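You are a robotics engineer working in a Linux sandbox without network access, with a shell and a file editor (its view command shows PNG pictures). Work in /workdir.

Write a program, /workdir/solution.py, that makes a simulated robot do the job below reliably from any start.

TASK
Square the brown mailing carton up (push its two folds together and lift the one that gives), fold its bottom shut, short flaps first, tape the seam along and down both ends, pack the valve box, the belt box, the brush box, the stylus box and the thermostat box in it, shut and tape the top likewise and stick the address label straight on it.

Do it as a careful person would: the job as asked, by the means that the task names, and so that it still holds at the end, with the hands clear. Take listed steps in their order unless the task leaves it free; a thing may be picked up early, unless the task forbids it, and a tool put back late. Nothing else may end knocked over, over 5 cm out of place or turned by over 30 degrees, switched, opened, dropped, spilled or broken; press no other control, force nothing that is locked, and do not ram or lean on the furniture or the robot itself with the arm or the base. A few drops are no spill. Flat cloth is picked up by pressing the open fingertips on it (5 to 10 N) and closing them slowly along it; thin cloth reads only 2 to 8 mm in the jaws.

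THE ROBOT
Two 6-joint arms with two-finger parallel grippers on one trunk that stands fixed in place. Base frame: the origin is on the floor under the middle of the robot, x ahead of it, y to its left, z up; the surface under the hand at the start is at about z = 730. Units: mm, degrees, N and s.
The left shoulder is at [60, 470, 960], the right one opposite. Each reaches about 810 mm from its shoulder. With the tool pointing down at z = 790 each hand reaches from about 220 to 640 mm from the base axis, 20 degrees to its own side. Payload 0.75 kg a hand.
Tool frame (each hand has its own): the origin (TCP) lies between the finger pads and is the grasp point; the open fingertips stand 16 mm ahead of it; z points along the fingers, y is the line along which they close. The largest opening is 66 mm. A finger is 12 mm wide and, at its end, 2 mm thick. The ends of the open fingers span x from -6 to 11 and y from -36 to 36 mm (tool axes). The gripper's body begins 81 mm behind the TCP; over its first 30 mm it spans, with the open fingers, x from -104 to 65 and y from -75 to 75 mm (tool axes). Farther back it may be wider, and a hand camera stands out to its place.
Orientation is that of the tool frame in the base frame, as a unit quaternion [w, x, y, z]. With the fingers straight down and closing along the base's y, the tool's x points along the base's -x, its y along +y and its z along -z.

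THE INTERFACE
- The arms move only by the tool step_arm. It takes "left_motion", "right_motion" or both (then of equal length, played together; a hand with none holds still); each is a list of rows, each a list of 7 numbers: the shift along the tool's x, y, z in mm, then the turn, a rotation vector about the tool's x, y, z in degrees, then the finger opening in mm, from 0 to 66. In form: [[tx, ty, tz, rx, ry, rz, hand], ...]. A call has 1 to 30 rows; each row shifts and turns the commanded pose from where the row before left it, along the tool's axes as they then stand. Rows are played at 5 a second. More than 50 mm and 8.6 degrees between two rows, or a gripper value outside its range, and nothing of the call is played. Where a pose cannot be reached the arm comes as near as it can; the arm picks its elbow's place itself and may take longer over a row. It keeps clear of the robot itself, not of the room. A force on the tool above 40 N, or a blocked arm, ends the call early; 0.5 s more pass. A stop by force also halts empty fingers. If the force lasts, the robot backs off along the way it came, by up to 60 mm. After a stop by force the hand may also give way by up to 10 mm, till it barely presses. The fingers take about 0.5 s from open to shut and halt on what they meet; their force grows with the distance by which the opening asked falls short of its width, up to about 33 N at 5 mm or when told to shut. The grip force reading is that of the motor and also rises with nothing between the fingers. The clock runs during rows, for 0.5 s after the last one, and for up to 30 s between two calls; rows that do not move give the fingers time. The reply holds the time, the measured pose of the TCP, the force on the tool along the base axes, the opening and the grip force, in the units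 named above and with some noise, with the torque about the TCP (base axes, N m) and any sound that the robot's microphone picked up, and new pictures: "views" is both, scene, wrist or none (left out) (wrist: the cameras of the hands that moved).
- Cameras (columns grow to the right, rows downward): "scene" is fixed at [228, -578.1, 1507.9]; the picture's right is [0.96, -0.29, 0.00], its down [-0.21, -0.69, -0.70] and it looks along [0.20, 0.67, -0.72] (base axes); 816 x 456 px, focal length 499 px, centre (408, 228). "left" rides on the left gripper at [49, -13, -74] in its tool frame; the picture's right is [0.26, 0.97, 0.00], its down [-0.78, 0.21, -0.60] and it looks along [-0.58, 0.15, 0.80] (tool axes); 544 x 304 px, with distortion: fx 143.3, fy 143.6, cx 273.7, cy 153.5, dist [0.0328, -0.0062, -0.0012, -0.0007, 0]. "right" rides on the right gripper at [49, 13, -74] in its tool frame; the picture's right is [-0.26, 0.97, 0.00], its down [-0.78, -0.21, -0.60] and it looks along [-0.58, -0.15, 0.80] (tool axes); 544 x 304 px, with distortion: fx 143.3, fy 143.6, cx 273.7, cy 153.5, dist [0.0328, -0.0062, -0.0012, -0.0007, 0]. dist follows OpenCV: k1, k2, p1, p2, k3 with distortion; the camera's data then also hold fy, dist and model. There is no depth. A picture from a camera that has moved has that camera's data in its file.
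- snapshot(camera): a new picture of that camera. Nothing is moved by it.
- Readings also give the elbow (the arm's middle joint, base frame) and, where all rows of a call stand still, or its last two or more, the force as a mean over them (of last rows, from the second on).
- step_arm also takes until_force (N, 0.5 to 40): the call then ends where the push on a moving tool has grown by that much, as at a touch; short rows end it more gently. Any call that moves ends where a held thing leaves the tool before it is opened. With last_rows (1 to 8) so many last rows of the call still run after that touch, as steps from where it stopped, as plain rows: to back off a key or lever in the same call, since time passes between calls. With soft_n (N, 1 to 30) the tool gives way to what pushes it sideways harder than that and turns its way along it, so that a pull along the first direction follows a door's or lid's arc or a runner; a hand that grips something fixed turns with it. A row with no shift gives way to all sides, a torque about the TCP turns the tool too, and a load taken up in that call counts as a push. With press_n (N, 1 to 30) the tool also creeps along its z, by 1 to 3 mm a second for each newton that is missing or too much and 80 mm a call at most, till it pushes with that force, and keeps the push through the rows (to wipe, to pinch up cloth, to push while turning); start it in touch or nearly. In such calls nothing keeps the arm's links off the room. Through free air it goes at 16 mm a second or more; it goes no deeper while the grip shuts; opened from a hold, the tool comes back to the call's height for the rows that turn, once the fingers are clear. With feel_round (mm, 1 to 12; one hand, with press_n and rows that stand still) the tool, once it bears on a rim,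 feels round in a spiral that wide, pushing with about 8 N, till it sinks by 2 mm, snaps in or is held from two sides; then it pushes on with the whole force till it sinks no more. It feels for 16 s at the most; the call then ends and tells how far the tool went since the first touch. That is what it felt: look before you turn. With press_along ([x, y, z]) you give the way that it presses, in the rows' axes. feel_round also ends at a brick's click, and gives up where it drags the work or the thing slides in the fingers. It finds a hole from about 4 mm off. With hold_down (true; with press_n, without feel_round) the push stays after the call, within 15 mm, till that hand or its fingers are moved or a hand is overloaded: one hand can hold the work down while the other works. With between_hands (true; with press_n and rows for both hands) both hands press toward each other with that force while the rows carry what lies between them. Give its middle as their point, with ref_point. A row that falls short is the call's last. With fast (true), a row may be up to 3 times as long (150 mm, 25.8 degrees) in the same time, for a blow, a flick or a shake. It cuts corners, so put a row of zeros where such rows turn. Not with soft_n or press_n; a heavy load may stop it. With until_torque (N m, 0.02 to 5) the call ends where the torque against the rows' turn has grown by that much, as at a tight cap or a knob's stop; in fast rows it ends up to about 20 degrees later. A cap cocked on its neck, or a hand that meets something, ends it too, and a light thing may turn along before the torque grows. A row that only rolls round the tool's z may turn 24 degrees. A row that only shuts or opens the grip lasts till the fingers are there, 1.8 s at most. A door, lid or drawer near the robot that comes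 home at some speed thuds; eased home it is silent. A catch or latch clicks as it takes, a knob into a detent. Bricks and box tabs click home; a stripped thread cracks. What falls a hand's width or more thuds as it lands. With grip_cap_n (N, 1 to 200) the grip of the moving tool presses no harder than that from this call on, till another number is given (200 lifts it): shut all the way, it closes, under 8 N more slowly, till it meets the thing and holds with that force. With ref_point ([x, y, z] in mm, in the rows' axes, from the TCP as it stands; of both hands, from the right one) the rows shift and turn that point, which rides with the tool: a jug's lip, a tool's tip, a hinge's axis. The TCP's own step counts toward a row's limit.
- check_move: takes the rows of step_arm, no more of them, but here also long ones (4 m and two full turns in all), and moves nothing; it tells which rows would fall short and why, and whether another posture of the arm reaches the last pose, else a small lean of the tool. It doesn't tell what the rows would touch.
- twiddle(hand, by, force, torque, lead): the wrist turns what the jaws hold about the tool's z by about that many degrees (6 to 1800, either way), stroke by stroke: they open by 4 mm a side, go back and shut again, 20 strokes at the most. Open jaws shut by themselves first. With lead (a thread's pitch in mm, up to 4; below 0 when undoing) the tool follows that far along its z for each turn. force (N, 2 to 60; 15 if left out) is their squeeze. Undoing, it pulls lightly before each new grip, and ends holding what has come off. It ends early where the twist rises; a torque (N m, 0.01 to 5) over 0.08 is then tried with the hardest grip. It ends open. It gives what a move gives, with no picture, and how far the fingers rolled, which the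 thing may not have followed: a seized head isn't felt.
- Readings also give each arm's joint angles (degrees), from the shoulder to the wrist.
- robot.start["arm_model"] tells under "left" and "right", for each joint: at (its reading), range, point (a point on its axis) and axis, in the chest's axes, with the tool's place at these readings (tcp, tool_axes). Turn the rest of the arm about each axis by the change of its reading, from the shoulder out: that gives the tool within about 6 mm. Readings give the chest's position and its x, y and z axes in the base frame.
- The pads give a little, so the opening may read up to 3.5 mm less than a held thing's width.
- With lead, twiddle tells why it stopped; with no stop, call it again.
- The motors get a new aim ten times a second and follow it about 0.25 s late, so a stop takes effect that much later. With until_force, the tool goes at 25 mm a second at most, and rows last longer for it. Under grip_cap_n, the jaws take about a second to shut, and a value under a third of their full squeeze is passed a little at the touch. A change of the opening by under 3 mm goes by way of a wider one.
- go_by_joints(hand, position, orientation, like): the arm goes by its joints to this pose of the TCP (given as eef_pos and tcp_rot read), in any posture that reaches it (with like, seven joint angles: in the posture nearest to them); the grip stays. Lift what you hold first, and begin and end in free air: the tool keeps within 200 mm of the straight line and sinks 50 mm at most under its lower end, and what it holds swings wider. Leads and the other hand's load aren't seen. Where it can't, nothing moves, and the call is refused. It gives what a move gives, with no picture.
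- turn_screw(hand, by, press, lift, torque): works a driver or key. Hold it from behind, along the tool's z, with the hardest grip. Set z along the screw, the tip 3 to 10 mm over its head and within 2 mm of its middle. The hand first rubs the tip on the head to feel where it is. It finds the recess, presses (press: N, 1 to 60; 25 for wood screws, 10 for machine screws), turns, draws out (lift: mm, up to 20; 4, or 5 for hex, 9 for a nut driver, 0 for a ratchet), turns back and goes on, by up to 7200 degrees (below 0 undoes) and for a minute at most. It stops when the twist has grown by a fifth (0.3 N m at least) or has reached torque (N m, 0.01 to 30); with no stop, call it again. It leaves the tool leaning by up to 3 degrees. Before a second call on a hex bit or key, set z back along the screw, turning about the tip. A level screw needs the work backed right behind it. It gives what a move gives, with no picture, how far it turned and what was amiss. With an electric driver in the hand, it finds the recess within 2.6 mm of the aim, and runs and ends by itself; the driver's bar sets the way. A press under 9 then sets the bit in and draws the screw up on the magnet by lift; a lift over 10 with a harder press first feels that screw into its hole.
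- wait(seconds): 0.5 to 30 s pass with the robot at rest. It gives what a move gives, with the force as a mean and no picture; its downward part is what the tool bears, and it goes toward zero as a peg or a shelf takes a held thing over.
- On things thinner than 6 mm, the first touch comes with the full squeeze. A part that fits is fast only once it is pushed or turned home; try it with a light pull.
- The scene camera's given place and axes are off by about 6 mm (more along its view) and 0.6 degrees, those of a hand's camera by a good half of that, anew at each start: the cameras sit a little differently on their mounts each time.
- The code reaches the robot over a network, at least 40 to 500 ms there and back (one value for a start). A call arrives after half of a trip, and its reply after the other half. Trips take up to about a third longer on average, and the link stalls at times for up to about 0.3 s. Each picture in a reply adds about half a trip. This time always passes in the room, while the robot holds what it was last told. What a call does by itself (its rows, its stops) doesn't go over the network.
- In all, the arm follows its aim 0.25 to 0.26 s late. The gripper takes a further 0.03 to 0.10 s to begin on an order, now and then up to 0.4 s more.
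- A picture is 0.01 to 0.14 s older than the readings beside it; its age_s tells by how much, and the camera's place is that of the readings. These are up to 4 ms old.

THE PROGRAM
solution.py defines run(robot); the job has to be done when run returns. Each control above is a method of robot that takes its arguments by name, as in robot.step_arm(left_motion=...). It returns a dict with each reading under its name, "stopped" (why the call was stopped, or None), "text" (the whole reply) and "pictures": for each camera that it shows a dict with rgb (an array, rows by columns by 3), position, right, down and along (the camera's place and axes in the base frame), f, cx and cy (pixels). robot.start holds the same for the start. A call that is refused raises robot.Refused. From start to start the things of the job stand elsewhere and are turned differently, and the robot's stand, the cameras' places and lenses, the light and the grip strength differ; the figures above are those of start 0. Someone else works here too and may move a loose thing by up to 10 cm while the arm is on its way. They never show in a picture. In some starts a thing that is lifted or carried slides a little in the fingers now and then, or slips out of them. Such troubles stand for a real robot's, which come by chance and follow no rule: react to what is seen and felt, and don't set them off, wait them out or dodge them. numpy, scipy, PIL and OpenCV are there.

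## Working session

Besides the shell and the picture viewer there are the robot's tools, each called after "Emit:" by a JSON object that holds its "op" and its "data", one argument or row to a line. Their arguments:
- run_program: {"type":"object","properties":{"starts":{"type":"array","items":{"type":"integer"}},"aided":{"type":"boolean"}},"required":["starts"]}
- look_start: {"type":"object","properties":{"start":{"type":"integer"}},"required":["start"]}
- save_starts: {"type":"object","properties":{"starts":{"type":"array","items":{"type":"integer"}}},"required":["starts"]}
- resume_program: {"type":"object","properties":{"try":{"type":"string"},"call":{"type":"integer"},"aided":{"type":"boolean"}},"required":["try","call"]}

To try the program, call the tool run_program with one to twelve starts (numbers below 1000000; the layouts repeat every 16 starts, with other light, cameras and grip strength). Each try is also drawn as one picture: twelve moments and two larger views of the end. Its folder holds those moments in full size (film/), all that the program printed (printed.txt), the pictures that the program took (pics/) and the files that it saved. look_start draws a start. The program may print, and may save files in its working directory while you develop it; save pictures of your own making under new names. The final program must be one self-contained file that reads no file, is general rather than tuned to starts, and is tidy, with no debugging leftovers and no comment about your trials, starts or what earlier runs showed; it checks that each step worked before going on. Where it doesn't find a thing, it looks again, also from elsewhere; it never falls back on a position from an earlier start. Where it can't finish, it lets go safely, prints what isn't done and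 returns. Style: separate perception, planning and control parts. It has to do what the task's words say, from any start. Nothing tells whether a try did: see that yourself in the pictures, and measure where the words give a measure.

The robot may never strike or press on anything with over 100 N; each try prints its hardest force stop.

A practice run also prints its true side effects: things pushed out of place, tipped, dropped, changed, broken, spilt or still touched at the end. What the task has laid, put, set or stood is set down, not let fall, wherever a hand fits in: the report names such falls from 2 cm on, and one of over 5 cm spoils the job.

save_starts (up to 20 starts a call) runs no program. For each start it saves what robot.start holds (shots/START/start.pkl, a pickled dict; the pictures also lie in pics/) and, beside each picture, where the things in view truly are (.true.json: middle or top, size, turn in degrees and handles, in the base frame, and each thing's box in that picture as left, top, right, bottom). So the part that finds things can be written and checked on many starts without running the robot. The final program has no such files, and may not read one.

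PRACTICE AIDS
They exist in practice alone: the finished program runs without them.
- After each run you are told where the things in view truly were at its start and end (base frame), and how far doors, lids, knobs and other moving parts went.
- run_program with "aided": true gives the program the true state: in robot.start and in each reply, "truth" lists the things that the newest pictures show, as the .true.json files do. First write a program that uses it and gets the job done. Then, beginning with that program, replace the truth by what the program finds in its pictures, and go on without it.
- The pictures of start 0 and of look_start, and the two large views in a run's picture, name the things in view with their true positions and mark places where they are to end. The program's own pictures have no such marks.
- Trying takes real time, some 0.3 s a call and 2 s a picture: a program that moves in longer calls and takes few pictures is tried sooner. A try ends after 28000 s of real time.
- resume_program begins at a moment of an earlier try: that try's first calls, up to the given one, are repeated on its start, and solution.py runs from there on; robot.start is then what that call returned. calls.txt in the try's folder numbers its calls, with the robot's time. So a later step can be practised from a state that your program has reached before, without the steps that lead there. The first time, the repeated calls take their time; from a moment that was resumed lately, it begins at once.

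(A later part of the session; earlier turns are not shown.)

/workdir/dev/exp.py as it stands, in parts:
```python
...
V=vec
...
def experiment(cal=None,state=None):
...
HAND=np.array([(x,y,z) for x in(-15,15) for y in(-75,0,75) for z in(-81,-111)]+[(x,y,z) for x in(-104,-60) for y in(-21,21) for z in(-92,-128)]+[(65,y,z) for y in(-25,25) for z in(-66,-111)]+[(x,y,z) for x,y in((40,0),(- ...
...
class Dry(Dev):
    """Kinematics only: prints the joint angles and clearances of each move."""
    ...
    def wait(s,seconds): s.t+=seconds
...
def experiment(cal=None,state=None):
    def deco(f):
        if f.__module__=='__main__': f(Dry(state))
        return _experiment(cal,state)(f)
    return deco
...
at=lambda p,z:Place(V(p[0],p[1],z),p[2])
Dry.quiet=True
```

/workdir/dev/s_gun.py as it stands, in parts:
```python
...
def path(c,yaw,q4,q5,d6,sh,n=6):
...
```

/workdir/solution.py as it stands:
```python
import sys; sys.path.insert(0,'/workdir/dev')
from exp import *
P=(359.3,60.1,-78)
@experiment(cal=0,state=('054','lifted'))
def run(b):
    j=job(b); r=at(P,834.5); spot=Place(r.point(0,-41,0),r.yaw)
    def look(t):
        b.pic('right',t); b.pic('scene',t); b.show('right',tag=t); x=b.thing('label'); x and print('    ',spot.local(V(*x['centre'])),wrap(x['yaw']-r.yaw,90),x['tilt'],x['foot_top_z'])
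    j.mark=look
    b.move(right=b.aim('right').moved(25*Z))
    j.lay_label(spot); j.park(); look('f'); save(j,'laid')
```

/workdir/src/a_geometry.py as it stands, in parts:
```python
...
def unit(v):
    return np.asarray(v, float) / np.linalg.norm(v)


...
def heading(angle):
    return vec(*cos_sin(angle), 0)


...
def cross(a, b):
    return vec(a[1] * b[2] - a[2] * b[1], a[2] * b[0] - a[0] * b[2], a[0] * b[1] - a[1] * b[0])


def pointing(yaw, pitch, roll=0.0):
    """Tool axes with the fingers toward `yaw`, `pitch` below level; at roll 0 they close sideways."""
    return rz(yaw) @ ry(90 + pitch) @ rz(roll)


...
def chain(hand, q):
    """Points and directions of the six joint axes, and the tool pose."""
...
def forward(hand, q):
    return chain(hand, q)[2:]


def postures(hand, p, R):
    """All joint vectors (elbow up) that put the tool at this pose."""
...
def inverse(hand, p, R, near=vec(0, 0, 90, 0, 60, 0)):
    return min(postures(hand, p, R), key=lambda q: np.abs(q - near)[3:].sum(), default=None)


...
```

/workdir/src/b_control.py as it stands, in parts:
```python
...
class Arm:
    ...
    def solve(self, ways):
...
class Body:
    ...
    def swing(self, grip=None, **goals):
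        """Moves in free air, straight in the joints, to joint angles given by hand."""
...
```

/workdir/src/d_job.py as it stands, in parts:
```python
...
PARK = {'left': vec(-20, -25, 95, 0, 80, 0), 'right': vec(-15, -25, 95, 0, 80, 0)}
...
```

View /workdir/viz/m.png

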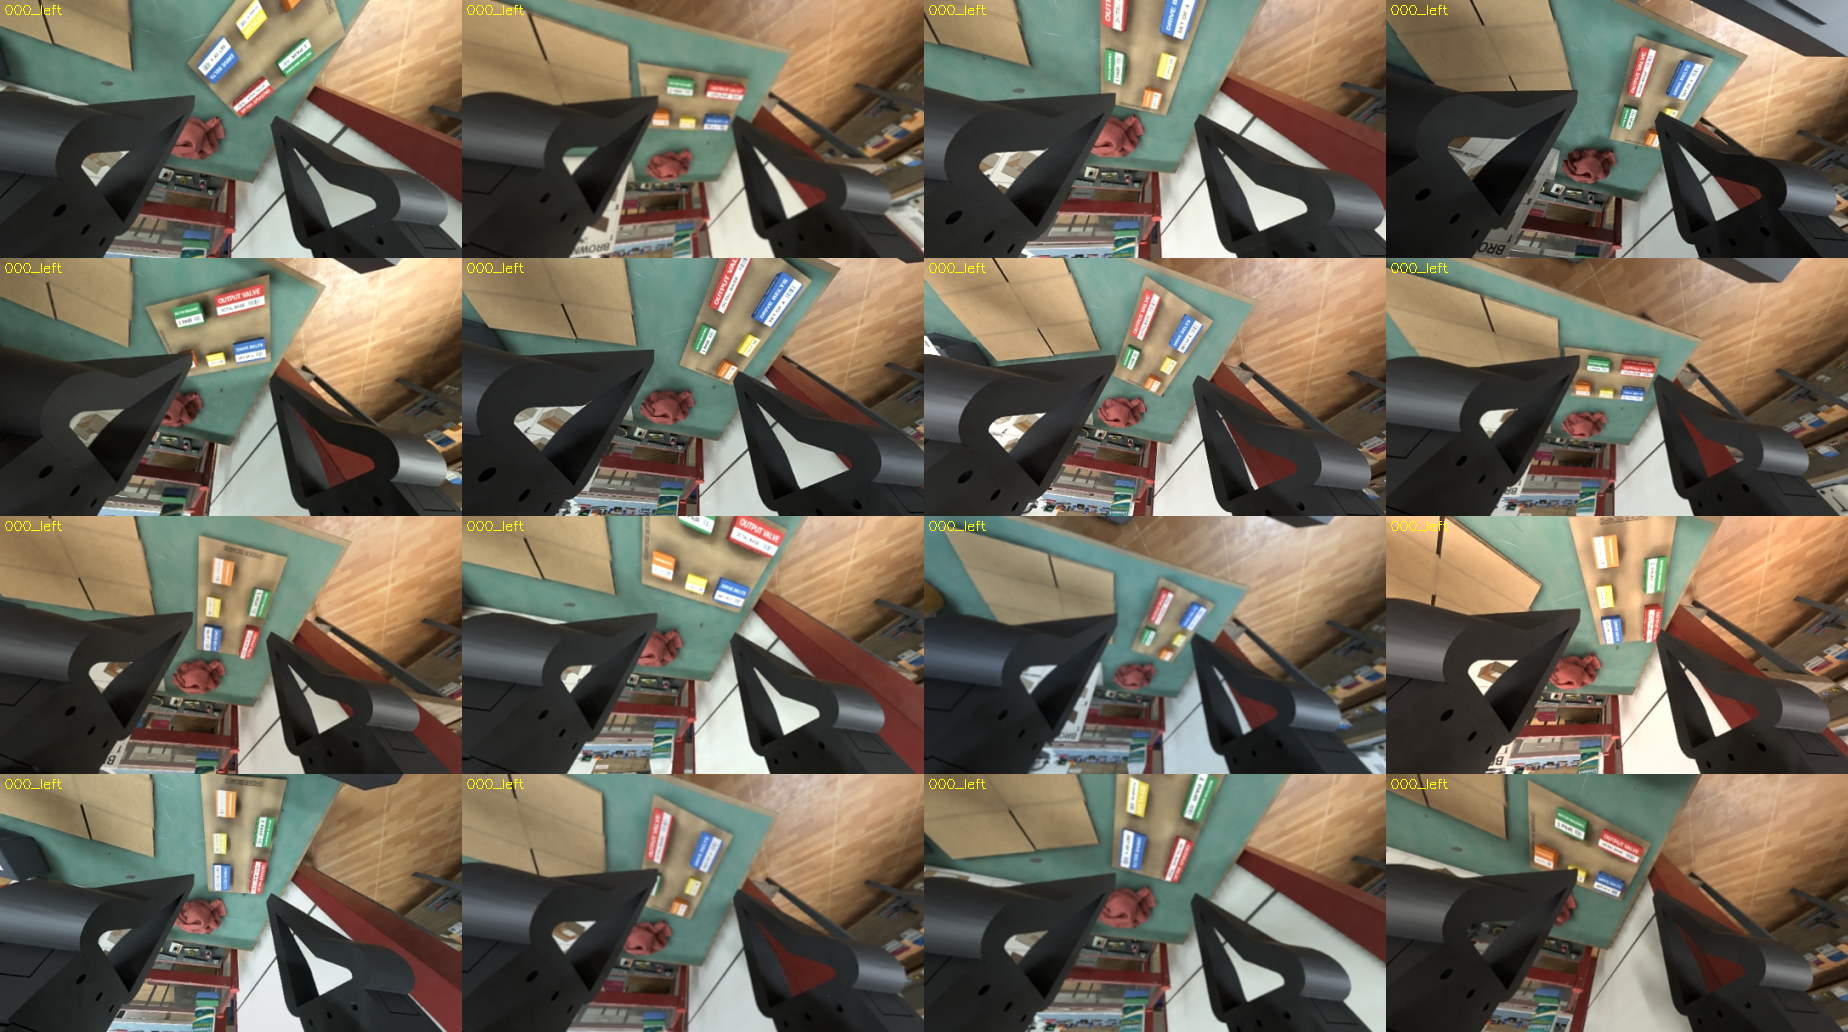

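```bash
cd /workdir; cat > dev/t_free.py <<'E'
import pickle,glob,numpy as np,cv2
ims={}
for f in sorted(glob.glob('/workdir/runs/0[2-5]*/log.pkl')):
    try: L=pickle.load(open(f,'rb'))
    except Exception as e: continue
    w={}
    for r in L:
        for h in('left','right'):
            if h+'_grip_width' in r: w[h]=r[h+'_grip_width']
        for h,c in r.get('pictures',{}).items():
            if h!='scene' and h in w: ims.setdefault((h,int(round(w[h]/15))),[]).append(c['rgb'])
print({k:len(v) for k,v in ims.items()})
T=[v[len(v)//2][...,::-1] for k,v in sorted(ims.items())]
while len(T)%3: T.append(T[0]*0)
cv2.imwrite('/workdir/viz/m.png',np.vstack([np.hstack(T[i:i+3]) for i in range(0,len(T),3)]))
E
python3 dev/t_free.py
```

```text
{('left', 4): 21, ('right', 4): 12, ('right', 1): 7, ('right', 2): 3, ('left', 0): 12, ('right', 3): 2, ('left', 3): 3, ('right', 0): 10}
```

View /workdir/viz/m.png

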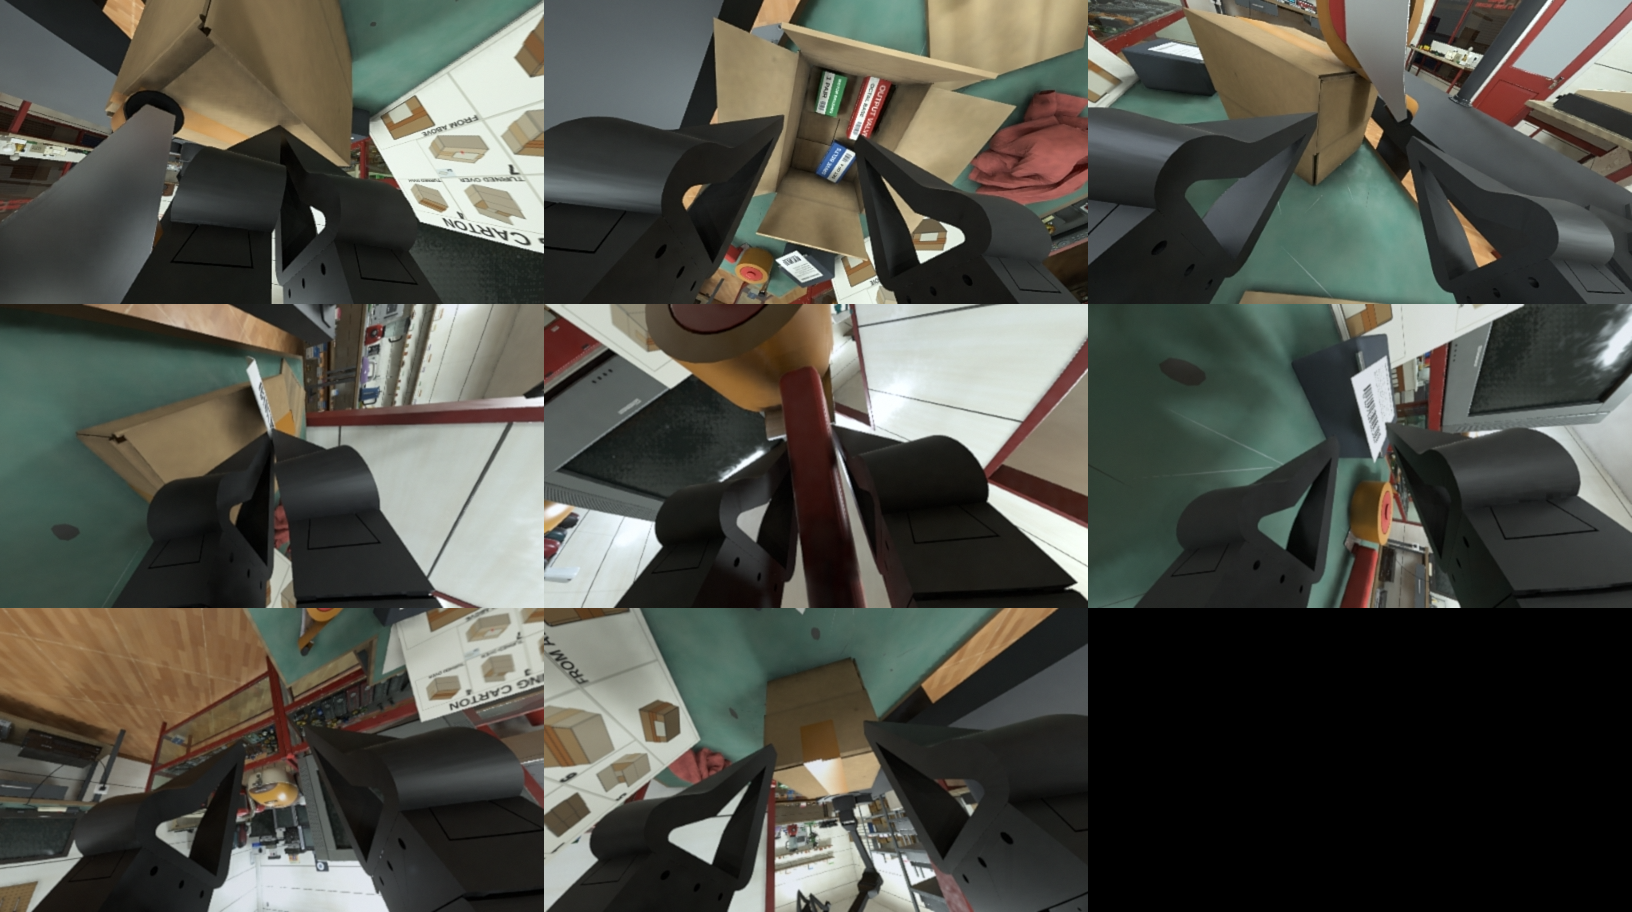

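```bash
cd /workdir; cat > dev/t_design.py <<'E'
import sys; sys.path.insert(0,'/workdir/dev')
from exp import *
import itertools
rng=np.random.default_rng(0)
def cam(h,q,th):
    p,R=forward(h,q+th[:6]); s=SIDE[h]
    Rm=np.array([[.26*s,.97,0],[-.78,.21*s,-.6],[-.58,.15*s,.8]]).T; u,_,v=np.linalg.svd(Rm); Rm=u@v
    return R@rot(th[6:9])@Rm,p+R@(V(49,-13*s,-74)+th[9:12])
def rect(c,sz,yaw,z):
    P=np.array([[1,1],[-1,1],[-1,-1],[1,-1]])*np.array(sz)/2; P=np.c_[P,np.zeros(4)]@rz(yaw).T+[c[0],c[1],z]; return [(P[i],P[(i+1)%4]) for i in range(4)]
def world(k):
    cx,cy,yaw,bx,by,bw,dx,dy=[(394,5,-94,397,401,-122,0,0),(490,105,-90,501,415,80,100,50),(327,-16,-93,373,346,88,-50,0)][k]
    c=V(cx,cy,0)+80*heading(yaw)
    G=[(0,rect(c,(380,263),yaw,738)),(1,rect((bx,by),(200,300),bw,737)),(2,[(V(213+dx,-560+dy,730),V(213+dx,567+dy,730))]),(3,[(V(213+dx,567+dy,730),V(700+dx,567+dy,730))]),(4,rect((559+dx,-280+dy),(114,76),0,805))]
    P=[];T=[];I=[]
    for i,S in G:
        for a,b in S:
            n=int(np.linalg.norm(b-a)/20); P+=[a+(b-a)*(j+.5)/n for j in range(n)]; T+=[unit(b-a)]*n; I+=[i]*n
    return np.array(P),np.array(T),np.array(I)
W=[world(k) for k in range(3)]
def uv(R,p,P): x=(P-p)@R; return x[:,:2]/np.maximum(x[:,2:],1)*143+[272,152],x
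def info(h,q,w):
    P,T,I=w; R,p=cam(h,q,np.zeros(12)); u,x=uv(R,p,P)
    vis=(x[:,2]>30)&(u[:,0]>8)&(u[:,0]<536)&(u[:,1]>8)&(u[:,1]<296)&~((u[:,1]>115)&(abs(u[:,0]-275)<60+(u[:,1]-115)*.7+50))&(np.linalg.norm(x,axis=1)<600)
    t=uv(R,p,P+T)[0]-u; t/=np.linalg.norm(t,axis=1,keepdims=True)+1e-9; n=np.c_[t[:,1],-t[:,0]]
    J=np.zeros((len(P),24+15))
    for j in range(12):
        e=np.zeros(12); e[j]=.1; J[:,j+12*(h=='right')]=((uv(*cam(h,q,e),P)[0]-u)*n).sum(1)/.1
    for i in range(5):
        m=I==i; c=P[m].mean(0)
        for j,d in enumerate((X,Y,np.cross(Z,P-c)*.01745)): J[:,24+3*i+j]=m*((uv(R,p,P+d)[0]-u)*n).sum(1)
    J=J[vis]/1.5; H=J.T@J
    return H,vis.sum()
def pts(h,q): p,R=forward(h,q); return np.vstack([p+HAND@R.T,p+16*R[:,2]])
def safe(h,q):
    P=pts(h,q); y=P[:,1]*SIDE[h]
    return P[:,2].min()>865 and P[:,0].max()<540 and y.min()>25 and y.max()<(490 if h=='left' else 560) and P[:,0].min()>130 and q[2]>55
C={}
for h in SIDE:
    C[h]=[]
    while len(C[h])<500:
        p=V(rng.uniform(250,500),SIDE[h]*rng.uniform(80,430),rng.uniform(880,1020)); R=pointing(rng.uniform(-180,180),rng.uniform(30,90),rng.uniform(-180,180))
        for q in postures(h,p,R):
            if safe(h,q) and 25<abs(q[4])<110 and abs(q[3])<90 and abs(q[5])<150:
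                q=q.round(); r=[info(h,q,w) for w in W]
                if min(n for _,n in r)>30: C[h].append((q,[H for H,_ in r]))
pr=np.diag(1/np.r_[([4]*6+[.35]*3+[3]*3)*2,[50,50,20]*2,[50,50,1]*2,[50,50,20]]**2.)
work={h:[inverse(h,V(400,y*SIDE[h],780),pointing(a*SIDE[h],b,c)) for y,a,b,c in((150,-90,70,0),(350,0,90,0),(100,-70,30,0),(60,-20,60,90),(400,0,90,90))] for h in SIDE}
K=[]
for h in SIDE:
    for q in work[h]:
        if q is None: continue
        J=np.zeros((3,39)); po,ax,p,R=chain(h,q); J[:,12*(h=='right'):12*(h=='right')+6]=np.radians(np.cross(ax,p-po).T); K.append(J)
K=np.vstack(K)
def cost(S): return sum(np.trace(K@np.linalg.solve(pr+sum(C[h][i][1][k] for h,i in S),K.T)) for k in range(3))/len(K)
N=6
S=[(h,i) for h in SIDE for i in range(N)]
for it in range(3):
    for j in range(2*N):
        h=S[j][0]; S[j]=min(((h,i) for i in range(500) if all(np.abs(C[h][i][0]-C[h][o][0]).max()>30 for k,(g,o) in enumerate(S) if g==h and k!=j)),key=lambda c:cost(S[:j]+[c]+S[j+1:]))
    print(np.sqrt(cost(S)))
for h in SIDE:
    Q=[C[h][i][0] for g,i in S if g==h]
    def c(o):
        o=[PARK[h]]+list(o)+[PARK[h]]
        return sum(np.abs(a-b).max()+1000*(not all(safe(h,a+(b-a)*t) for t in np.linspace(.1,.9,5))) for a,b in zip(o,o[1:]))
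    o=min(itertools.permutations(Q),key=c); print(h,c(o))
    for q in o: p,R=forward(h,q); print(q.astype(int).tolist(),p.round(),R[:,2],[info(h,q,w)[1] for w in W])
E
time python3 dev/t_design.py; python3 -c "
import sys; sys.path.insert(0,'dev')
from exp import *
for h in SIDE: print(forward(h,PARK[h]))"
```

```text
0.8251554206019255
0.7560005423289022
0.7500799228988279
left 603.0
[-7, 19, 105, -28, 72, -33] [407. 337. 883.] [-0.3 -0.4 -0.9] [np.int64(47), np.int64(38), np.int64(46)]
[-69, 8, 108, 20, 47, -105] [262.  84. 934.] [ 0.3 -0.2 -0.9] [np.int64(75), np.int64(51), np.int64(76)]
[-9, 11, 129, 89, -40, -38] [444. 279. 897.] [ 0.4 -0.7 -0.6] [np.int64(51), np.int64(69), np.int64(42)]
[-65, 2, 128, 62, 40, 90] [323. 175. 920.] [ 0.7 -0.1 -0.7] [np.int64(117), np.int64(122), np.int64(106)]
[-58, 21, 99, 16, 106, 66] [255. 258. 936.] [-0.1  0.7 -0.7] [np.int64(56), np.int64(38), np.int64(53)]
[-40, 33, 77, -17, 68, 136] [412. 104. 884.] [-0.1 -0.2 -1. ] [np.int64(43), np.int64(32), np.int64(62)]
right 2572.0
[40, 43, 59, 9, 109, 12] [ 378. -165.  907.] [-0.5 -0.2 -0.8] [np.int64(74), np.int64(43), np.int64(67)]
[45, -1, 111, -11, 95, 73] [ 266. -318.  981.] [-0.2 -0.4 -0.9] [np.int64(38), np.int64(38), np.int64(33)]
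[3, 18, 107, 36, 68, 58] [ 425. -342.  889.] [-0.2  0.5 -0.8] [np.int64(49), np.int64(32), np.int64(51)]
[53, -3, 123, 52, 31, 21] [248. -85. 972.] [ 0.   0.7 -0.7] [np.int64(67), np.int64(37), np.int64(72)]
[19, 4, 135, -84, -27, 46] [ 410. -254.  900.] [ 0.4  0.6 -0.6] [np.int64(68), np.int64(85), np.int64(59)]
[61, 20, 99, -17, 64, -82] [ 307. -133.  883.] [ 0.2 -0.2 -1. ] [np.int64(44), np.int64(43), np.int64(44)]
(array([ 350.8,  364.1, 1186.7]), array([[-0.8,  0.3,  0.5],
       [ 0.3,  0.9, -0.2],
       [-0.5,  0. , -0.9]]))
(array([ 359. , -550.1, 1186.7]), array([[-0.8,  0.3,  0.5],
       [ 0.2,  1. , -0.1],
       [-0.5,  0. , -0.9]]))
real	0m15.594s
user	0m15.488s
sys	0m0.135s
```

```bash
cd /workdir; cat > solution.py <<'E'
import sys; sys.path.insert(0,'/workdir/dev')
from exp import *
SURVEY=[((-9,11,129,89,-40,-38),(53,-3,123,52,31,21)),
        ((-7,15,105,-28,72,-33),(61,16,99,-17,64,-82)),
        ((-69,8,108,20,47,-105),(40,38,59,9,109,12)),
        ((-65,2,128,62,40,90),(45,-1,111,-11,95,73)),
        ((-58,18,99,16,106,66),(19,2,135,-84,-27,46)),
        ((-40,29,77,-17,68,136),(3,12,107,20,68,58)),
        ((-25,0,100,0,80,0),(5,0,100,0,80,0))]
@experiment(cal=None)
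def run(b):
    for l,r in SURVEY:
        b.swing(0,left=V(*l),right=V(*r)); b.wait(.5)
        for h in SIDE: b.robot.snapshot(camera=h)
    b.swing(66,**PARK); b.wait(.5)
    for h in ('left','right','scene'): b.robot.snapshot(camera=h)
E
cat >> dev/exp.py <<'E'
Dry.snapshot=lambda *a,**k:None
E
sed -i 's/^Dry.quiet=True/Dry.quiet=True/' dev/exp.py; python3 solution.py; python3 - <<'E'
import sys; sys.path.insert(0,'/workdir/dev')
exec(open('/workdir/solution.py').read().split('@exp')[0])
S=[tuple(V(*q) for q in s) for s in SURVEY]
for a,c in zip(S,S[1:]):
    o=[]
    for t in np.linspace(0,1,9):
        P=[]
        for i,h in enumerate(SIDE):
            p,R=forward(h,a[i]+(c[i]-a[i])*t); P.append(np.vstack([p+HAND@R.T,p+16*R[:,2]]))
        o.append([P[0][:,2].min(),P[1][:,2].min(),np.linalg.norm(P[0][:,None]-P[1][None],axis=2).min(),-P[0][:,0].max(),-P[1][:,0].max()])
    print(np.min(o,0))
E
```

```text
[ 852.5  894.1  369.1 -563.7 -359.5]
[ 883.6  896.8  141.4 -528.5 -524.9]
[ 908.6  931.3  161.3 -333.9 -524.9]
[ 908.6  901.1  321.8 -354.1 -478.3]
[ 893.4  870.   321.8 -493.1 -536.7]
[ 904.2  891.7  393.9 -494.7 -530.1]
```

Emit:
{"op": "run_program", "data": {
  "starts": [0,1,2,3,4,5,6,7],
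  "aided": true
}}

```text
start 0: the program ran to its end; ended at 54 s after 36 calls; force stops 0; side effects: none; picture: runs/056_start0/film.png
truly, at the start (base frame, mm): brown mailing carton middle [394.0, 5.0, 732.0], turned -94.0 degrees; valve box middle [498.0, 416.0, 758.0], turned -32.0 degrees; brown mailing carton inside top [350.0, 8.0, 813.0], turned -94.0 degrees; belt box middle [445.0, 312.0, 751.0], turned -32.0 degrees; brush box middle [391.0, 477.0, 753.0], turned -32.0 degrees; stylus box middle [358.0, 361.0, 750.0], turned -32.0 degrees; thermostat box middle [294.0, 418.0, 755.0], turned -32.0 degrees; address label middle [545.0, -254.0, 805.0], turned -104.0 degrees; brown mailing carton left bottom flap middle [309.0, 41.0, 738.0], turned to 0.0 degrees (shut 90.0, open 0.0); brown mailing carton front bottom flap middle [303.0, 11.0, 732.0], turned to 0.0 degrees (shut 90.0, open 0.0); brown mailing carton left wall middle [396.0, 35.0, 738.0], turned to 2.0 degrees (shut 90.0, open 0.0); brown mailing carton back bottom flap middle [292.0, -149.0, 741.0], turned to 0.0 degrees (shut 90.0, open 0.0); brown mailing carton back wall middle [383.0, -155.0, 741.0], turned to 178.0 degrees (shut 90.0, open 0.0); brown mailing carton right bottom flap middle [294.0, -179.0, 735.0], turned to -0.0 degrees (shut 90.0, open 0.0); brown mailing carton left top flap middle [483.0, 29.0, 738.0], turned to 0.0 degrees (shut 90.0, open 0.0); order board middle [397.0, 401.0, 734.0], turned -122.0 degrees
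truly, at the end (base frame, mm): valve box middle [498.0, 416.0, 758.0], turned -32.0 degrees; brown mailing carton inside top [350.0, 8.0, 813.0], turned -94.0 degrees; belt box middle [445.0, 312.0, 751.0], turned -32.0 degrees; brush box middle [391.0, 477.0, 753.0], turned -32.0 degrees; stylus box middle [358.0, 361.0, 750.0], turned -32.0 degrees; thermostat box middle [294.0, 418.0, 755.0], turned -32.0 degrees; address label middle [545.0, -254.0, 805.0], turned -104.0 degrees
truly, parts that move: brown mailing carton left bottom flap turns from 90 (shut) to 0 (open) degrees: 0 at the start, 0 to 0 on the way, 0 at the end; brown mailing carton front bottom flap turns from 90 (shut) to 0 (open) degrees: 0 at the start, 0 to 0 on the way, 0 at the end; brown mailing carton left wall turns from 90 (shut) to 0 (open) degrees: 2 at the start, 2 to 2 on the way, 2 at the end; brown mailing carton back bottom flap turns from 90 (shut) to 0 (open) degrees: 0 at the start, 0 to 0 on the way, 0 at the end; brown mailing carton back wall turns from 90 (shut) to 0 (open) degrees: 178 at the start, 178 to 178 on the way, 178 at the end; brown mailing carton right bottom flap turns from 90 (shut) to 0 (open) degrees: -0 at the start, -0 to -0 on the way, -0 at the end; brown mailing carton left top flap turns from 90 (shut) to 0 (open) degrees: 0 at the start, 0 to 0 on the way, 0 at the end; brown mailing carton right wall turns from 90 (shut) to 0 (open) degrees: 2 at the start, 2 to 2 on the way, 2 at the end

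start 1: the program ran to its end; ended at 54 s after 36 calls; force stops 0; side effects: none; picture: runs/056_start1/film.png
truly, at the start (base frame, mm): brown mailing carton middle [476.0, 92.0, 732.0], turned -97.0 degrees; valve box middle [419.0, 458.0, 758.0], turned 91.0 degrees; brown mailing carton inside top [432.0, 97.0, 813.0], turned -97.0 degrees; belt box middle [534.0, 471.0, 751.0], turned 91.0 degrees; brush box middle [426.0, 335.0, 753.0], turned 91.0 degrees; stylus box middle [542.0, 371.0, 750.0], turned 91.0 degrees; thermostat box middle [529.0, 287.0, 755.0], turned 91.0 degrees; address label middle [659.0, -230.0, 805.0], turned -90.0 degrees; brown mailing carton back bottom flap middle [367.0, -56.0, 741.0], turned to 0.0 degrees (shut 90.0, open 0.0); brown mailing carton right bottom flap middle [367.0, -87.0, 735.0], turned to -0.0 degrees (shut 90.0, open 0.0); brown mailing carton front bottom flap middle [386.0, 103.0, 732.0], turned to 0.0 degrees (shut 90.0, open 0.0); brown mailing carton back wall middle [457.0, -67.0, 741.0], turned to 178.0 degrees (shut 90.0, open 0.0); brown mailing carton left bottom flap middle [393.0, 132.0, 738.0], turned to 0.0 degrees (shut 90.0, open 0.0); brown mailing carton right wall middle [454.0, -97.0, 735.0], turned to 2.0 degrees (shut 90.0, open 0.0); brown mailing carton left wall middle [480.0, 122.0, 738.0], turned to 2.0 degrees (shut 90.0, open 0.0); order board middle [487.0, 382.0, 734.0], turned 1.0 degrees
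truly, at the end (base frame, mm): brown mailing carton middle [476.0, 92.0, 732.0], turned -97.0 degrees; valve box middle [419.0, 458.0, 758.0], turned 91.0 degrees; brown mailing carton inside top [432.0, 97.0, 813.0], turned -97.0 degrees; belt box middle [534.0, 471.0, 751.0], turned 91.0 degrees; brush box middle [426.0, 335.0, 753.0], turned 91.0 degrees; stylus box middle [542.0, 371.0, 750.0], turned 91.0 degrees; thermostat box middle [529.0, 287.0, 755.0], turned 91.0 degrees; address label middle [659.0, -230.0, 805.0], turned -90.0 degrees
truly, parts that move: brown mailing carton back bottom flap turns from 90 (shut) to 0 (open) degrees: 0 at the start, 0 to 0 on the way, 0 at the end; brown mailing carton right bottom flap turns from 90 (shut) to 0 (open) degrees: -0 at the start, -0 to -0 on the way, -0 at the end; brown mailing carton front bottom flap turns from 90 (shut) to 0 (open) degrees: 0 at the start, 0 to 0 on the way, 0 at the end; brown mailing carton back wall turns from 90 (shut) to 0 (open) degrees: 178 at the start, 178 to 178 on the way, 178 at the end; brown mailing carton left bottom flap turns from 90 (shut) to 0 (open) degrees: 0 at the start, 0 to 0 on the way, 0 at the end; brown mailing carton right wall turns from 90 (shut) to 0 (open) degrees: 2 at the start, 2 to 2 on the way, 2 at the end; brown mailing carton left wall turns from 90 (shut) to 0 (open) degrees: 2 at the start, 2 to 2 on the way, 2 at the end; brown mailing carton left top flap turns from 90 (shut) to 0 (open) degrees: 0 at the start, 0 to 0 on the way, 0 at the end

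start 2: the program ran to its end; ended at 50 s after 36 calls; force stops 0; side effects: none; picture: runs/056_start2/film.png
truly, at the start (base frame, mm): brown mailing carton middle [327.0, -16.0, 732.0], turned -93.0 degrees; valve box middle [292.0, 283.0, 758.0], turned 178.0 degrees; brown mailing carton inside top [283.0, -14.0, 813.0], turned -93.0 degrees; belt box middle [287.0, 400.0, 751.0], turned 178.0 degrees; brush box middle [415.0, 282.0, 753.0], turned 178.0 degrees; stylus box middle [387.0, 400.0, 750.0], turned 178.0 degrees; thermostat box middle [471.0, 382.0, 755.0], turned 178.0 degrees; address label middle [509.0, -280.0, 805.0], turned -90.0 degrees; brown mailing carton left wall middle [329.0, 14.0, 738.0], turned to 2.0 degrees (shut 90.0, open 0.0); brown mailing carton left bottom flap middle [241.0, 18.0, 738.0], turned to 0.0 degrees (shut 90.0, open 0.0); brown mailing carton front bottom flap middle [236.0, -11.0, 732.0], turned to 0.0 degrees (shut 90.0, open 0.0); brown mailing carton left top flap middle [416.0, 9.0, 738.0], turned to 0.0 degrees (shut 90.0, open 0.0); order board middle [373.0, 346.0, 734.0], turned 88.0 degrees; brown mailing carton front top flap middle [418.0, -22.0, 732.0], turned to 0.0 degrees (shut 90.0, open 0.0); brown mailing carton back wall middle [318.0, -176.0, 741.0], turned to 178.0 degrees (shut 90.0, open 0.0); brown mailing carton back bottom flap middle [227.0, -171.0, 741.0], turned to 0.0 degrees (shut 90.0, open 0.0)
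truly, at the end (base frame, mm): valve box middle [292.0, 283.0, 758.0], turned 178.0 degrees; brown mailing carton inside top [283.0, -14.0, 813.0], turned -93.0 degrees; belt box middle [287.0, 400.0, 751.0], turned 178.0 degrees; brush box middle [415.0, 282.0, 753.0], turned 178.0 degrees; stylus box middle [387.0, 400.0, 750.0], turned 178.0 degrees; thermostat box middle [471.0, 382.0, 755.0], turned 178.0 degrees; address label middle [509.0, -280.0, 805.0], turned -90.0 degrees; red tape gun middle [374.0, -430.0, 759.0], turned 4.0 degrees
truly, parts that move: brown mailing carton left wall turns from 90 (shut) to 0 (open) degrees: 2 at the start, 2 to 2 on the way, 2 at the end; brown mailing carton left bottom flap turns from 90 (shut) to 0 (open) degrees: 0 at the start, 0 to 0 on the way, 0 at the end; brown mailing carton front bottom flap turns from 90 (shut) to 0 (open) degrees: 0 at the start, 0 to 0 on the way, 0 at the end; brown mailing carton left top flap turns from 90 (shut) to 0 (open) degrees: 0 at the start, 0 to 0 on the way, 0 at the end; brown mailing carton front top flap turns from 90 (shut) to 0 (open) degrees: 0 at the start, 0 to 0 on the way, 0 at the end; brown mailing carton back wall turns from 90 (shut) to 0 (open) degrees: 178 at the start, 178 to 178 on the way, 178 at the end; brown mailing carton back bottom flap turns from 90 (shut) to 0 (open) degrees: 0 at the start, 0 to 0 on the way, 0 at the end; brown mailing carton back top flap turns from 90 (shut) to 0 (open) degrees: 0 at the start, 0 to 0 on the way, 0 at the end

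start 3: the program ran to its end; ended at 67 s after 36 calls; force stops 0; side effects: none; picture: runs/056_start3/film.png
truly, at the start (base frame, mm): brown mailing carton middle [374.0, -16.0, 732.0], turned -67.0 degrees; valve box middle [319.0, 286.0, 758.0], turned -175.0 degrees; brown mailing carton inside top [333.0, -34.0, 813.0], turned -67.0 degrees; belt box middle [299.0, 400.0, 751.0], turned -175.0 degrees; brush box middle [441.0, 300.0, 753.0], turned -175.0 degrees; stylus box middle [398.0, 414.0, 750.0], turned -175.0 degrees; thermostat box middle [483.0, 406.0, 755.0], turned -175.0 degrees; address label middle [550.0, -310.0, 805.0], turned -97.0 degrees; brown mailing carton left bottom flap middle [282.0, -23.0, 738.0], turned to 0.0 degrees (shut 90.0, open 0.0); order board middle [391.0, 358.0, 734.0], turned 95.0 degrees; brown mailing carton front bottom flap middle [290.0, -52.0, 732.0], turned to 0.0 degrees (shut 90.0, open 0.0); brown mailing carton left wall middle [362.0, 11.0, 738.0], turned to 2.0 degrees (shut 90.0, open 0.0); brown mailing carton back bottom flap middle [353.0, -199.0, 741.0], turned to 0.0 degrees (shut 90.0, open 0.0); brown mailing carton back wall middle [437.0, -163.0, 741.0], turned to 178.0 degrees (shut 90.0, open 0.0); brown mailing carton left top flap middle [442.0, 46.0, 738.0], turned to 0.0 degrees (shut 90.0, open 0.0); brown mailing carton front top flap middle [458.0, 20.0, 732.0], turned to 0.0 degrees (shut 90.0, open 0.0)
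truly, at the end (base frame, mm): brown mailing carton inside top [333.0, -34.0, 813.0], turned -67.0 degrees; brush box middle [441.0, 300.0, 753.0], turned -175.0 degrees; stylus box middle [398.0, 414.0, 750.0], turned -175.0 degrees; thermostat box middle [483.0, 406.0, 755.0], turned -175.0 degrees; address label middle [550.0, -310.0, 805.0], turned -97.0 degrees; red tape gun middle [433.0, -476.0, 759.0], turned 7.0 degrees
truly, parts that move: brown mailing carton left bottom flap turns from 90 (shut) to 0 (open) degrees: 0 at the start, 0 to 0 on the way, 0 at the end; brown mailing carton front bottom flap turns from 90 (shut) to 0 (open) degrees: 0 at the start, 0 to 0 on the way, 0 at the end; brown mailing carton left wall turns from 90 (shut) to 0 (open) degrees: 2 at the start, 2 to 2 on the way, 2 at the end; brown mailing carton back bottom flap turns from 90 (shut) to 0 (open) degrees: 0 at the start, 0 to 0 on the way, 0 at the end; brown mailing carton back wall turns from 90 (shut) to 0 (open) degrees: 178 at the start, 178 to 178 on the way, 178 at the end; brown mailing carton left top flap turns from 90 (shut) to 0 (open) degrees: 0 at the start, 0 to 0 on the way, 0 at the end; brown mailing carton front top flap turns from 90 (shut) to 0 (open) degrees: 0 at the start, 0 to 0 on the way, 0 at the end; brown mailing carton right bottom flap turns from 90 (shut) to 0 (open) degrees: -0 at the start, -0 to -0 on the way, -0 at the end

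start 4: the program ran to its end; ended at 50 s after 36 calls; force stops 0; side effects: none; picture: runs/056_start4/film.png
truly, at the start (base frame, mm): brown mailing carton middle [361.0, 41.0, 732.0], turned -97.0 degrees; valve box middle [292.0, 395.0, 758.0], turned 121.0 degrees; brown mailing carton inside top [317.0, 47.0, 813.0], turned -97.0 degrees; belt box middle [387.0, 463.0, 751.0], turned 121.0 degrees; brush box middle [359.0, 292.0, 753.0], turned 121.0 degrees; stylus box middle [442.0, 380.0, 750.0], turned 121.0 degrees; thermostat box middle [473.0, 300.0, 755.0], turned 121.0 degrees; address label middle [559.0, -280.0, 805.0], turned -90.0 degrees; order board middle [389.0, 362.0, 734.0], turned 31.0 degrees; brown mailing carton front bottom flap middle [271.0, 53.0, 732.0], turned to 0.0 degrees (shut 90.0, open 0.0); brown mailing carton left bottom flap middle [278.0, 83.0, 738.0], turned to 0.0 degrees (shut 90.0, open 0.0); brown mailing carton back bottom flap middle [250.0, -105.0, 741.0], turned to 0.0 degrees (shut 90.0, open 0.0); brown mailing carton back wall middle [341.0, -117.0, 741.0], turned to 178.0 degrees (shut 90.0, open 0.0); brown mailing carton left wall middle [365.0, 71.0, 738.0], turned to 2.0 degrees (shut 90.0, open 0.0); brown mailing carton left top flap middle [452.0, 60.0, 738.0], turned to 0.0 degrees (shut 90.0, open 0.0); brown mailing carton front top flap middle [452.0, 30.0, 732.0], turned to 0.0 degrees (shut 90.0, open 0.0)
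truly, at the end (base frame, mm): brown mailing carton middle [361.0, 41.0, 732.0], turned -97.0 degrees; valve box middle [292.0, 395.0, 758.0], turned 121.0 degrees; brown mailing carton inside top [317.0, 47.0, 813.0], turned -97.0 degrees; belt box middle [387.0, 463.0, 751.0], turned 121.0 degrees; brush box middle [359.0, 292.0, 753.0], turned 121.0 degrees; stylus box middle [442.0, 380.0, 750.0], turned 121.0 degrees; thermostat box middle [473.0, 300.0, 755.0], turned 121.0 degrees; address label middle [559.0, -280.0, 805.0], turned -90.0 degrees
truly, parts that move: brown mailing carton front bottom flap turns from 90 (shut) to 0 (open) degrees: 0 at the start, 0 to 0 on the way, 0 at the end; brown mailing carton left bottom flap turns from 90 (shut) to 0 (open) degrees: 0 at the start, 0 to 0 on the way, 0 at the end; brown mailing carton back bottom flap turns from 90 (shut) to 0 (open) degrees: 0 at the start, 0 to 0 on the way, 0 at the end; brown mailing carton back wall turns from 90 (shut) to 0 (open) degrees: 178 at the start, 178 to 178 on the way, 178 at the end; brown mailing carton left wall turns from 90 (shut) to 0 (open) degrees: 2 at the start, 2 to 2 on the way, 2 at the end; brown mailing carton left top flap turns from 90 (shut) to 0 (open) degrees: 0 at the start, 0 to 0 on the way, 0 at the end; brown mailing carton front top flap turns from 90 (shut) to 0 (open) degrees: 0 at the start, 0 to 0 on the way, 0 at the end; brown mailing carton back top flap turns from 90 (shut) to 0 (open) degrees: 0 at the start, 0 to 0 on the way, 0 at the end

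start 5: the program ran to its end; ended at 50 s after 36 calls; force stops 0; side effects: none; picture: runs/056_start5/film.png
truly, at the start (base frame, mm): brown mailing carton middle [367.0, -19.0, 732.0], turned -81.0 degrees; valve box middle [282.0, 302.0, 758.0], turned 172.0 degrees; brown mailing carton inside top [323.0, -25.0, 813.0], turned -81.0 degrees; belt box middle [288.0, 419.0, 751.0], turned 172.0 degrees; brush box middle [404.0, 289.0, 753.0], turned 172.0 degrees; stylus box middle [388.0, 410.0, 750.0], turned 172.0 degrees; thermostat box middle [469.0, 383.0, 755.0], turned 172.0 degrees; address label middle [559.0, -330.0, 805.0], turned -90.0 degrees; brown mailing carton left wall middle [363.0, 11.0, 738.0], turned to 2.0 degrees (shut 90.0, open 0.0); brown mailing carton left bottom flap middle [276.0, -2.0, 738.0], turned to 0.0 degrees (shut 90.0, open 0.0); brown mailing carton front bottom flap middle [277.0, -32.0, 732.0], turned to 0.0 degrees (shut 90.0, open 0.0); brown mailing carton back wall middle [391.0, -177.0, 741.0], turned to 178.0 degrees (shut 90.0, open 0.0); brown mailing carton back bottom flap middle [301.0, -190.0, 741.0], turned to 0.0 degrees (shut 90.0, open 0.0); brown mailing carton left top flap middle [449.0, 24.0, 738.0], turned to 0.0 degrees (shut 90.0, open 0.0); brown mailing carton front top flap middle [457.0, -5.0, 732.0], turned to 0.0 degrees (shut 90.0, open 0.0); order board middle [368.0, 357.0, 734.0], turned 82.0 degrees
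truly, at the end (base frame, mm): valve box middle [282.0, 302.0, 758.0], turned 172.0 degrees; brown mailing carton inside top [323.0, -25.0, 813.0], turned -81.0 degrees; belt box middle [288.0, 419.0, 751.0], turned 172.0 degrees; brush box middle [404.0, 289.0, 753.0], turned 172.0 degrees; stylus box middle [388.0, 410.0, 750.0], turned 172.0 degrees; thermostat box middle [469.0, 383.0, 755.0], turned 172.0 degrees; address label middle [559.0, -330.0, 805.0], turned -90.0 degrees; red tape gun middle [415.0, -497.0, 759.0], turned 5.0 degrees
truly, parts that move: brown mailing carton left wall turns from 90 (shut) to 0 (open) degrees: 2 at the start, 2 to 2 on the way, 2 at the end; brown mailing carton left bottom flap turns from 90 (shut) to 0 (open) degrees: 0 at the start, 0 to 0 on the way, 0 at the end; brown mailing carton front bottom flap turns from 90 (shut) to 0 (open) degrees: 0 at the start, 0 to 0 on the way, 0 at the end; brown mailing carton back wall turns from 90 (shut) to 0 (open) degrees: 178 at the start, 178 to 178 on the way, 178 at the end; brown mailing carton back bottom flap turns from 90 (shut) to 0 (open) degrees: 0 at the start, 0 to 0 on the way, 0 at the end; brown mailing carton left top flap turns from 90 (shut) to 0 (open) degrees: 0 at the start, 0 to 0 on the way, 0 at the end; brown mailing carton front top flap turns from 90 (shut) to 0 (open) degrees: 0 at the start, 0 to 0 on the way, 0 at the end; brown mailing carton back top flap turns from 90 (shut) to 0 (open) degrees: 0 at the start, 0 to 0 on the way, 0 at the end

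start 6: the program ran to its end; ended at 52 s after 36 calls; force stops 0; side effects: none; picture: runs/056_start6/film.png
truly, at the start (base frame, mm): brown mailing carton middle [406.0, 33.0, 732.0], turned -68.0 degrees; valve box middle [353.0, 308.0, 758.0], turned 168.0 degrees; brown mailing carton inside top [364.0, 16.0, 813.0], turned -68.0 degrees; belt box middle [367.0, 423.0, 751.0], turned 168.0 degrees; brush box middle [474.0, 286.0, 753.0], turned 168.0 degrees; stylus box middle [466.0, 407.0, 750.0], turned 168.0 degrees; thermostat box middle [545.0, 375.0, 755.0], turned 168.0 degrees; address label middle [609.0, -280.0, 805.0], turned -90.0 degrees; brown mailing carton left bottom flap middle [313.0, 28.0, 738.0], turned to 0.0 degrees (shut 90.0, open 0.0); brown mailing carton front bottom flap middle [321.0, -1.0, 732.0], turned to 0.0 degrees (shut 90.0, open 0.0); brown mailing carton back bottom flap middle [382.0, -149.0, 741.0], turned to 0.0 degrees (shut 90.0, open 0.0); order board middle [443.0, 356.0, 734.0], turned 78.0 degrees; brown mailing carton left wall middle [394.0, 61.0, 738.0], turned to 2.0 degrees (shut 90.0, open 0.0); brown mailing carton back wall middle [466.0, -115.0, 741.0], turned to 178.0 degrees (shut 90.0, open 0.0); brown mailing carton left top flap middle [475.0, 94.0, 738.0], turned to 0.0 degrees (shut 90.0, open 0.0); brown mailing carton front top flap middle [490.0, 68.0, 732.0], turned to 0.0 degrees (shut 90.0, open 0.0)
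truly, at the end (base frame, mm): valve box middle [353.0, 308.0, 758.0], turned 168.0 degrees; brown mailing carton inside top [364.0, 16.0, 813.0], turned -68.0 degrees; belt box middle [367.0, 423.0, 751.0], turned 168.0 degrees; brush box middle [474.0, 286.0, 753.0], turned 168.0 degrees; stylus box middle [466.0, 407.0, 750.0], turned 168.0 degrees; thermostat box middle [545.0, 375.0, 755.0], turned 168.0 degrees; address label middle [609.0, -280.0, 805.0], turned -90.0 degrees
truly, parts that move: brown mailing carton left bottom flap turns from 90 (shut) to 0 (open) degrees: 0 at the start, 0 to 0 on the way, 0 at the end; brown mailing carton front bottom flap turns from 90 (shut) to 0 (open) degrees: 0 at the start, 0 to 0 on the way, 0 at the end; brown mailing carton back bottom flap turns from 90 (shut) to 0 (open) degrees: 0 at the start, 0 to 0 on the way, 0 at the end; brown mailing carton left wall turns from 90 (shut) to 0 (open) degrees: 2 at the start, 2 to 2 on the way, 2 at the end; brown mailing carton back wall turns from 90 (shut) to 0 (open) degrees: 178 at the start, 178 to 178 on the way, 178 at the end; brown mailing carton left top flap turns from 90 (shut) to 0 (open) degrees: 0 at the start, 0 to 0 on the way, 0 at the end; brown mailing carton front top flap turns from 90 (shut) to 0 (open) degrees: 0 at the start, 0 to 0 on the way, 0 at the end; brown mailing carton back top flap turns from 90 (shut) to 0 (open) degrees: 0 at the start, 0 to 0 on the way, 0 at the end

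start 7: the program ran to its end; ended at 59 s after 36 calls; force stops 0; side effects: none; picture: runs/056_start7/film.png
truly, at the start (base frame, mm): valve box middle [430.0, 458.0, 758.0], turned 98.0 degrees; brown mailing carton inside top [445.0, 105.0, 813.0], turned -90.0 degrees; belt box middle [543.0, 484.0, 751.0], turned 98.0 degrees; brush box middle [451.0, 337.0, 753.0], turned 98.0 degrees; stylus box middle [562.0, 386.0, 750.0], turned 98.0 degrees; thermostat box middle [559.0, 301.0, 755.0], turned 98.0 degrees; address label middle [659.0, -230.0, 805.0], turned -90.0 degrees; brown mailing carton back bottom flap middle [399.0, -55.0, 741.0], turned to 0.0 degrees (shut 90.0, open 0.0); brown mailing carton right bottom flap middle [403.0, -85.0, 735.0], turned to -0.0 degrees (shut 90.0, open 0.0); brown mailing carton front bottom flap middle [399.0, 105.0, 732.0], turned to 0.0 degrees (shut 90.0, open 0.0); brown mailing carton left bottom flap middle [403.0, 135.0, 738.0], turned to 0.0 degrees (shut 90.0, open 0.0); brown mailing carton back wall middle [490.0, -55.0, 741.0], turned to 178.0 degrees (shut 90.0, open 0.0); brown mailing carton right wall middle [490.0, -85.0, 735.0], turned to 2.0 degrees (shut 90.0, open 0.0); brown mailing carton left wall middle [490.0, 135.0, 738.0], turned to 2.0 degrees (shut 90.0, open 0.0); order board middle [506.0, 390.0, 734.0], turned 8.0 degrees; brown mailing carton back top flap middle [581.0, -55.0, 741.0], turned to 0.0 degrees (shut 90.0, open 0.0)
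truly, at the end (base frame, mm): valve box middle [430.0, 458.0, 758.0], turned 98.0 degrees; brown mailing carton inside top [445.0, 105.0, 813.0], turned -90.0 degrees; belt box middle [543.0, 484.0, 751.0], turned 98.0 degrees; brush box middle [451.0, 337.0, 753.0], turned 98.0 degrees; stylus box middle [562.0, 386.0, 750.0], turned 98.0 degrees; thermostat box middle [559.0, 301.0, 755.0], turned 98.0 degrees; address label middle [659.0, -230.0, 805.0], turned -90.0 degrees
truly, parts that move: brown mailing carton back bottom flap turns from 90 (shut) to 0 (open) degrees: 0 at the start, 0 to 0 on the way, 0 at the end; brown mailing carton right bottom flap turns from 90 (shut) to 0 (open) degrees: -0 at the start, -0 to -0 on the way, -0 at the end; brown mailing carton front bottom flap turns from 90 (shut) to 0 (open) degrees: 0 at the start, 0 to 0 on the way, 0 at the end; brown mailing carton left bottom flap turns from 90 (shut) to 0 (open) degrees: 0 at the start, 0 to 0 on the way, 0 at the end; brown mailing carton back wall turns from 90 (shut) to 0 (open) degrees: 178 at the start, 178 to 178 on the way, 178 at the end; brown mailing carton right wall turns from 90 (shut) to 0 (open) degrees: 2 at the start, 2 to 2 on the way, 2 at the end; brown mailing carton left wall turns from 90 (shut) to 0 (open) degrees: 2 at the start, 2 to 2 on the way, 2 at the end; brown mailing carton back top flap turns from 90 (shut) to 0 (open) degrees: 0 at the start, 0 to 0 on the way, 0 at the end
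```

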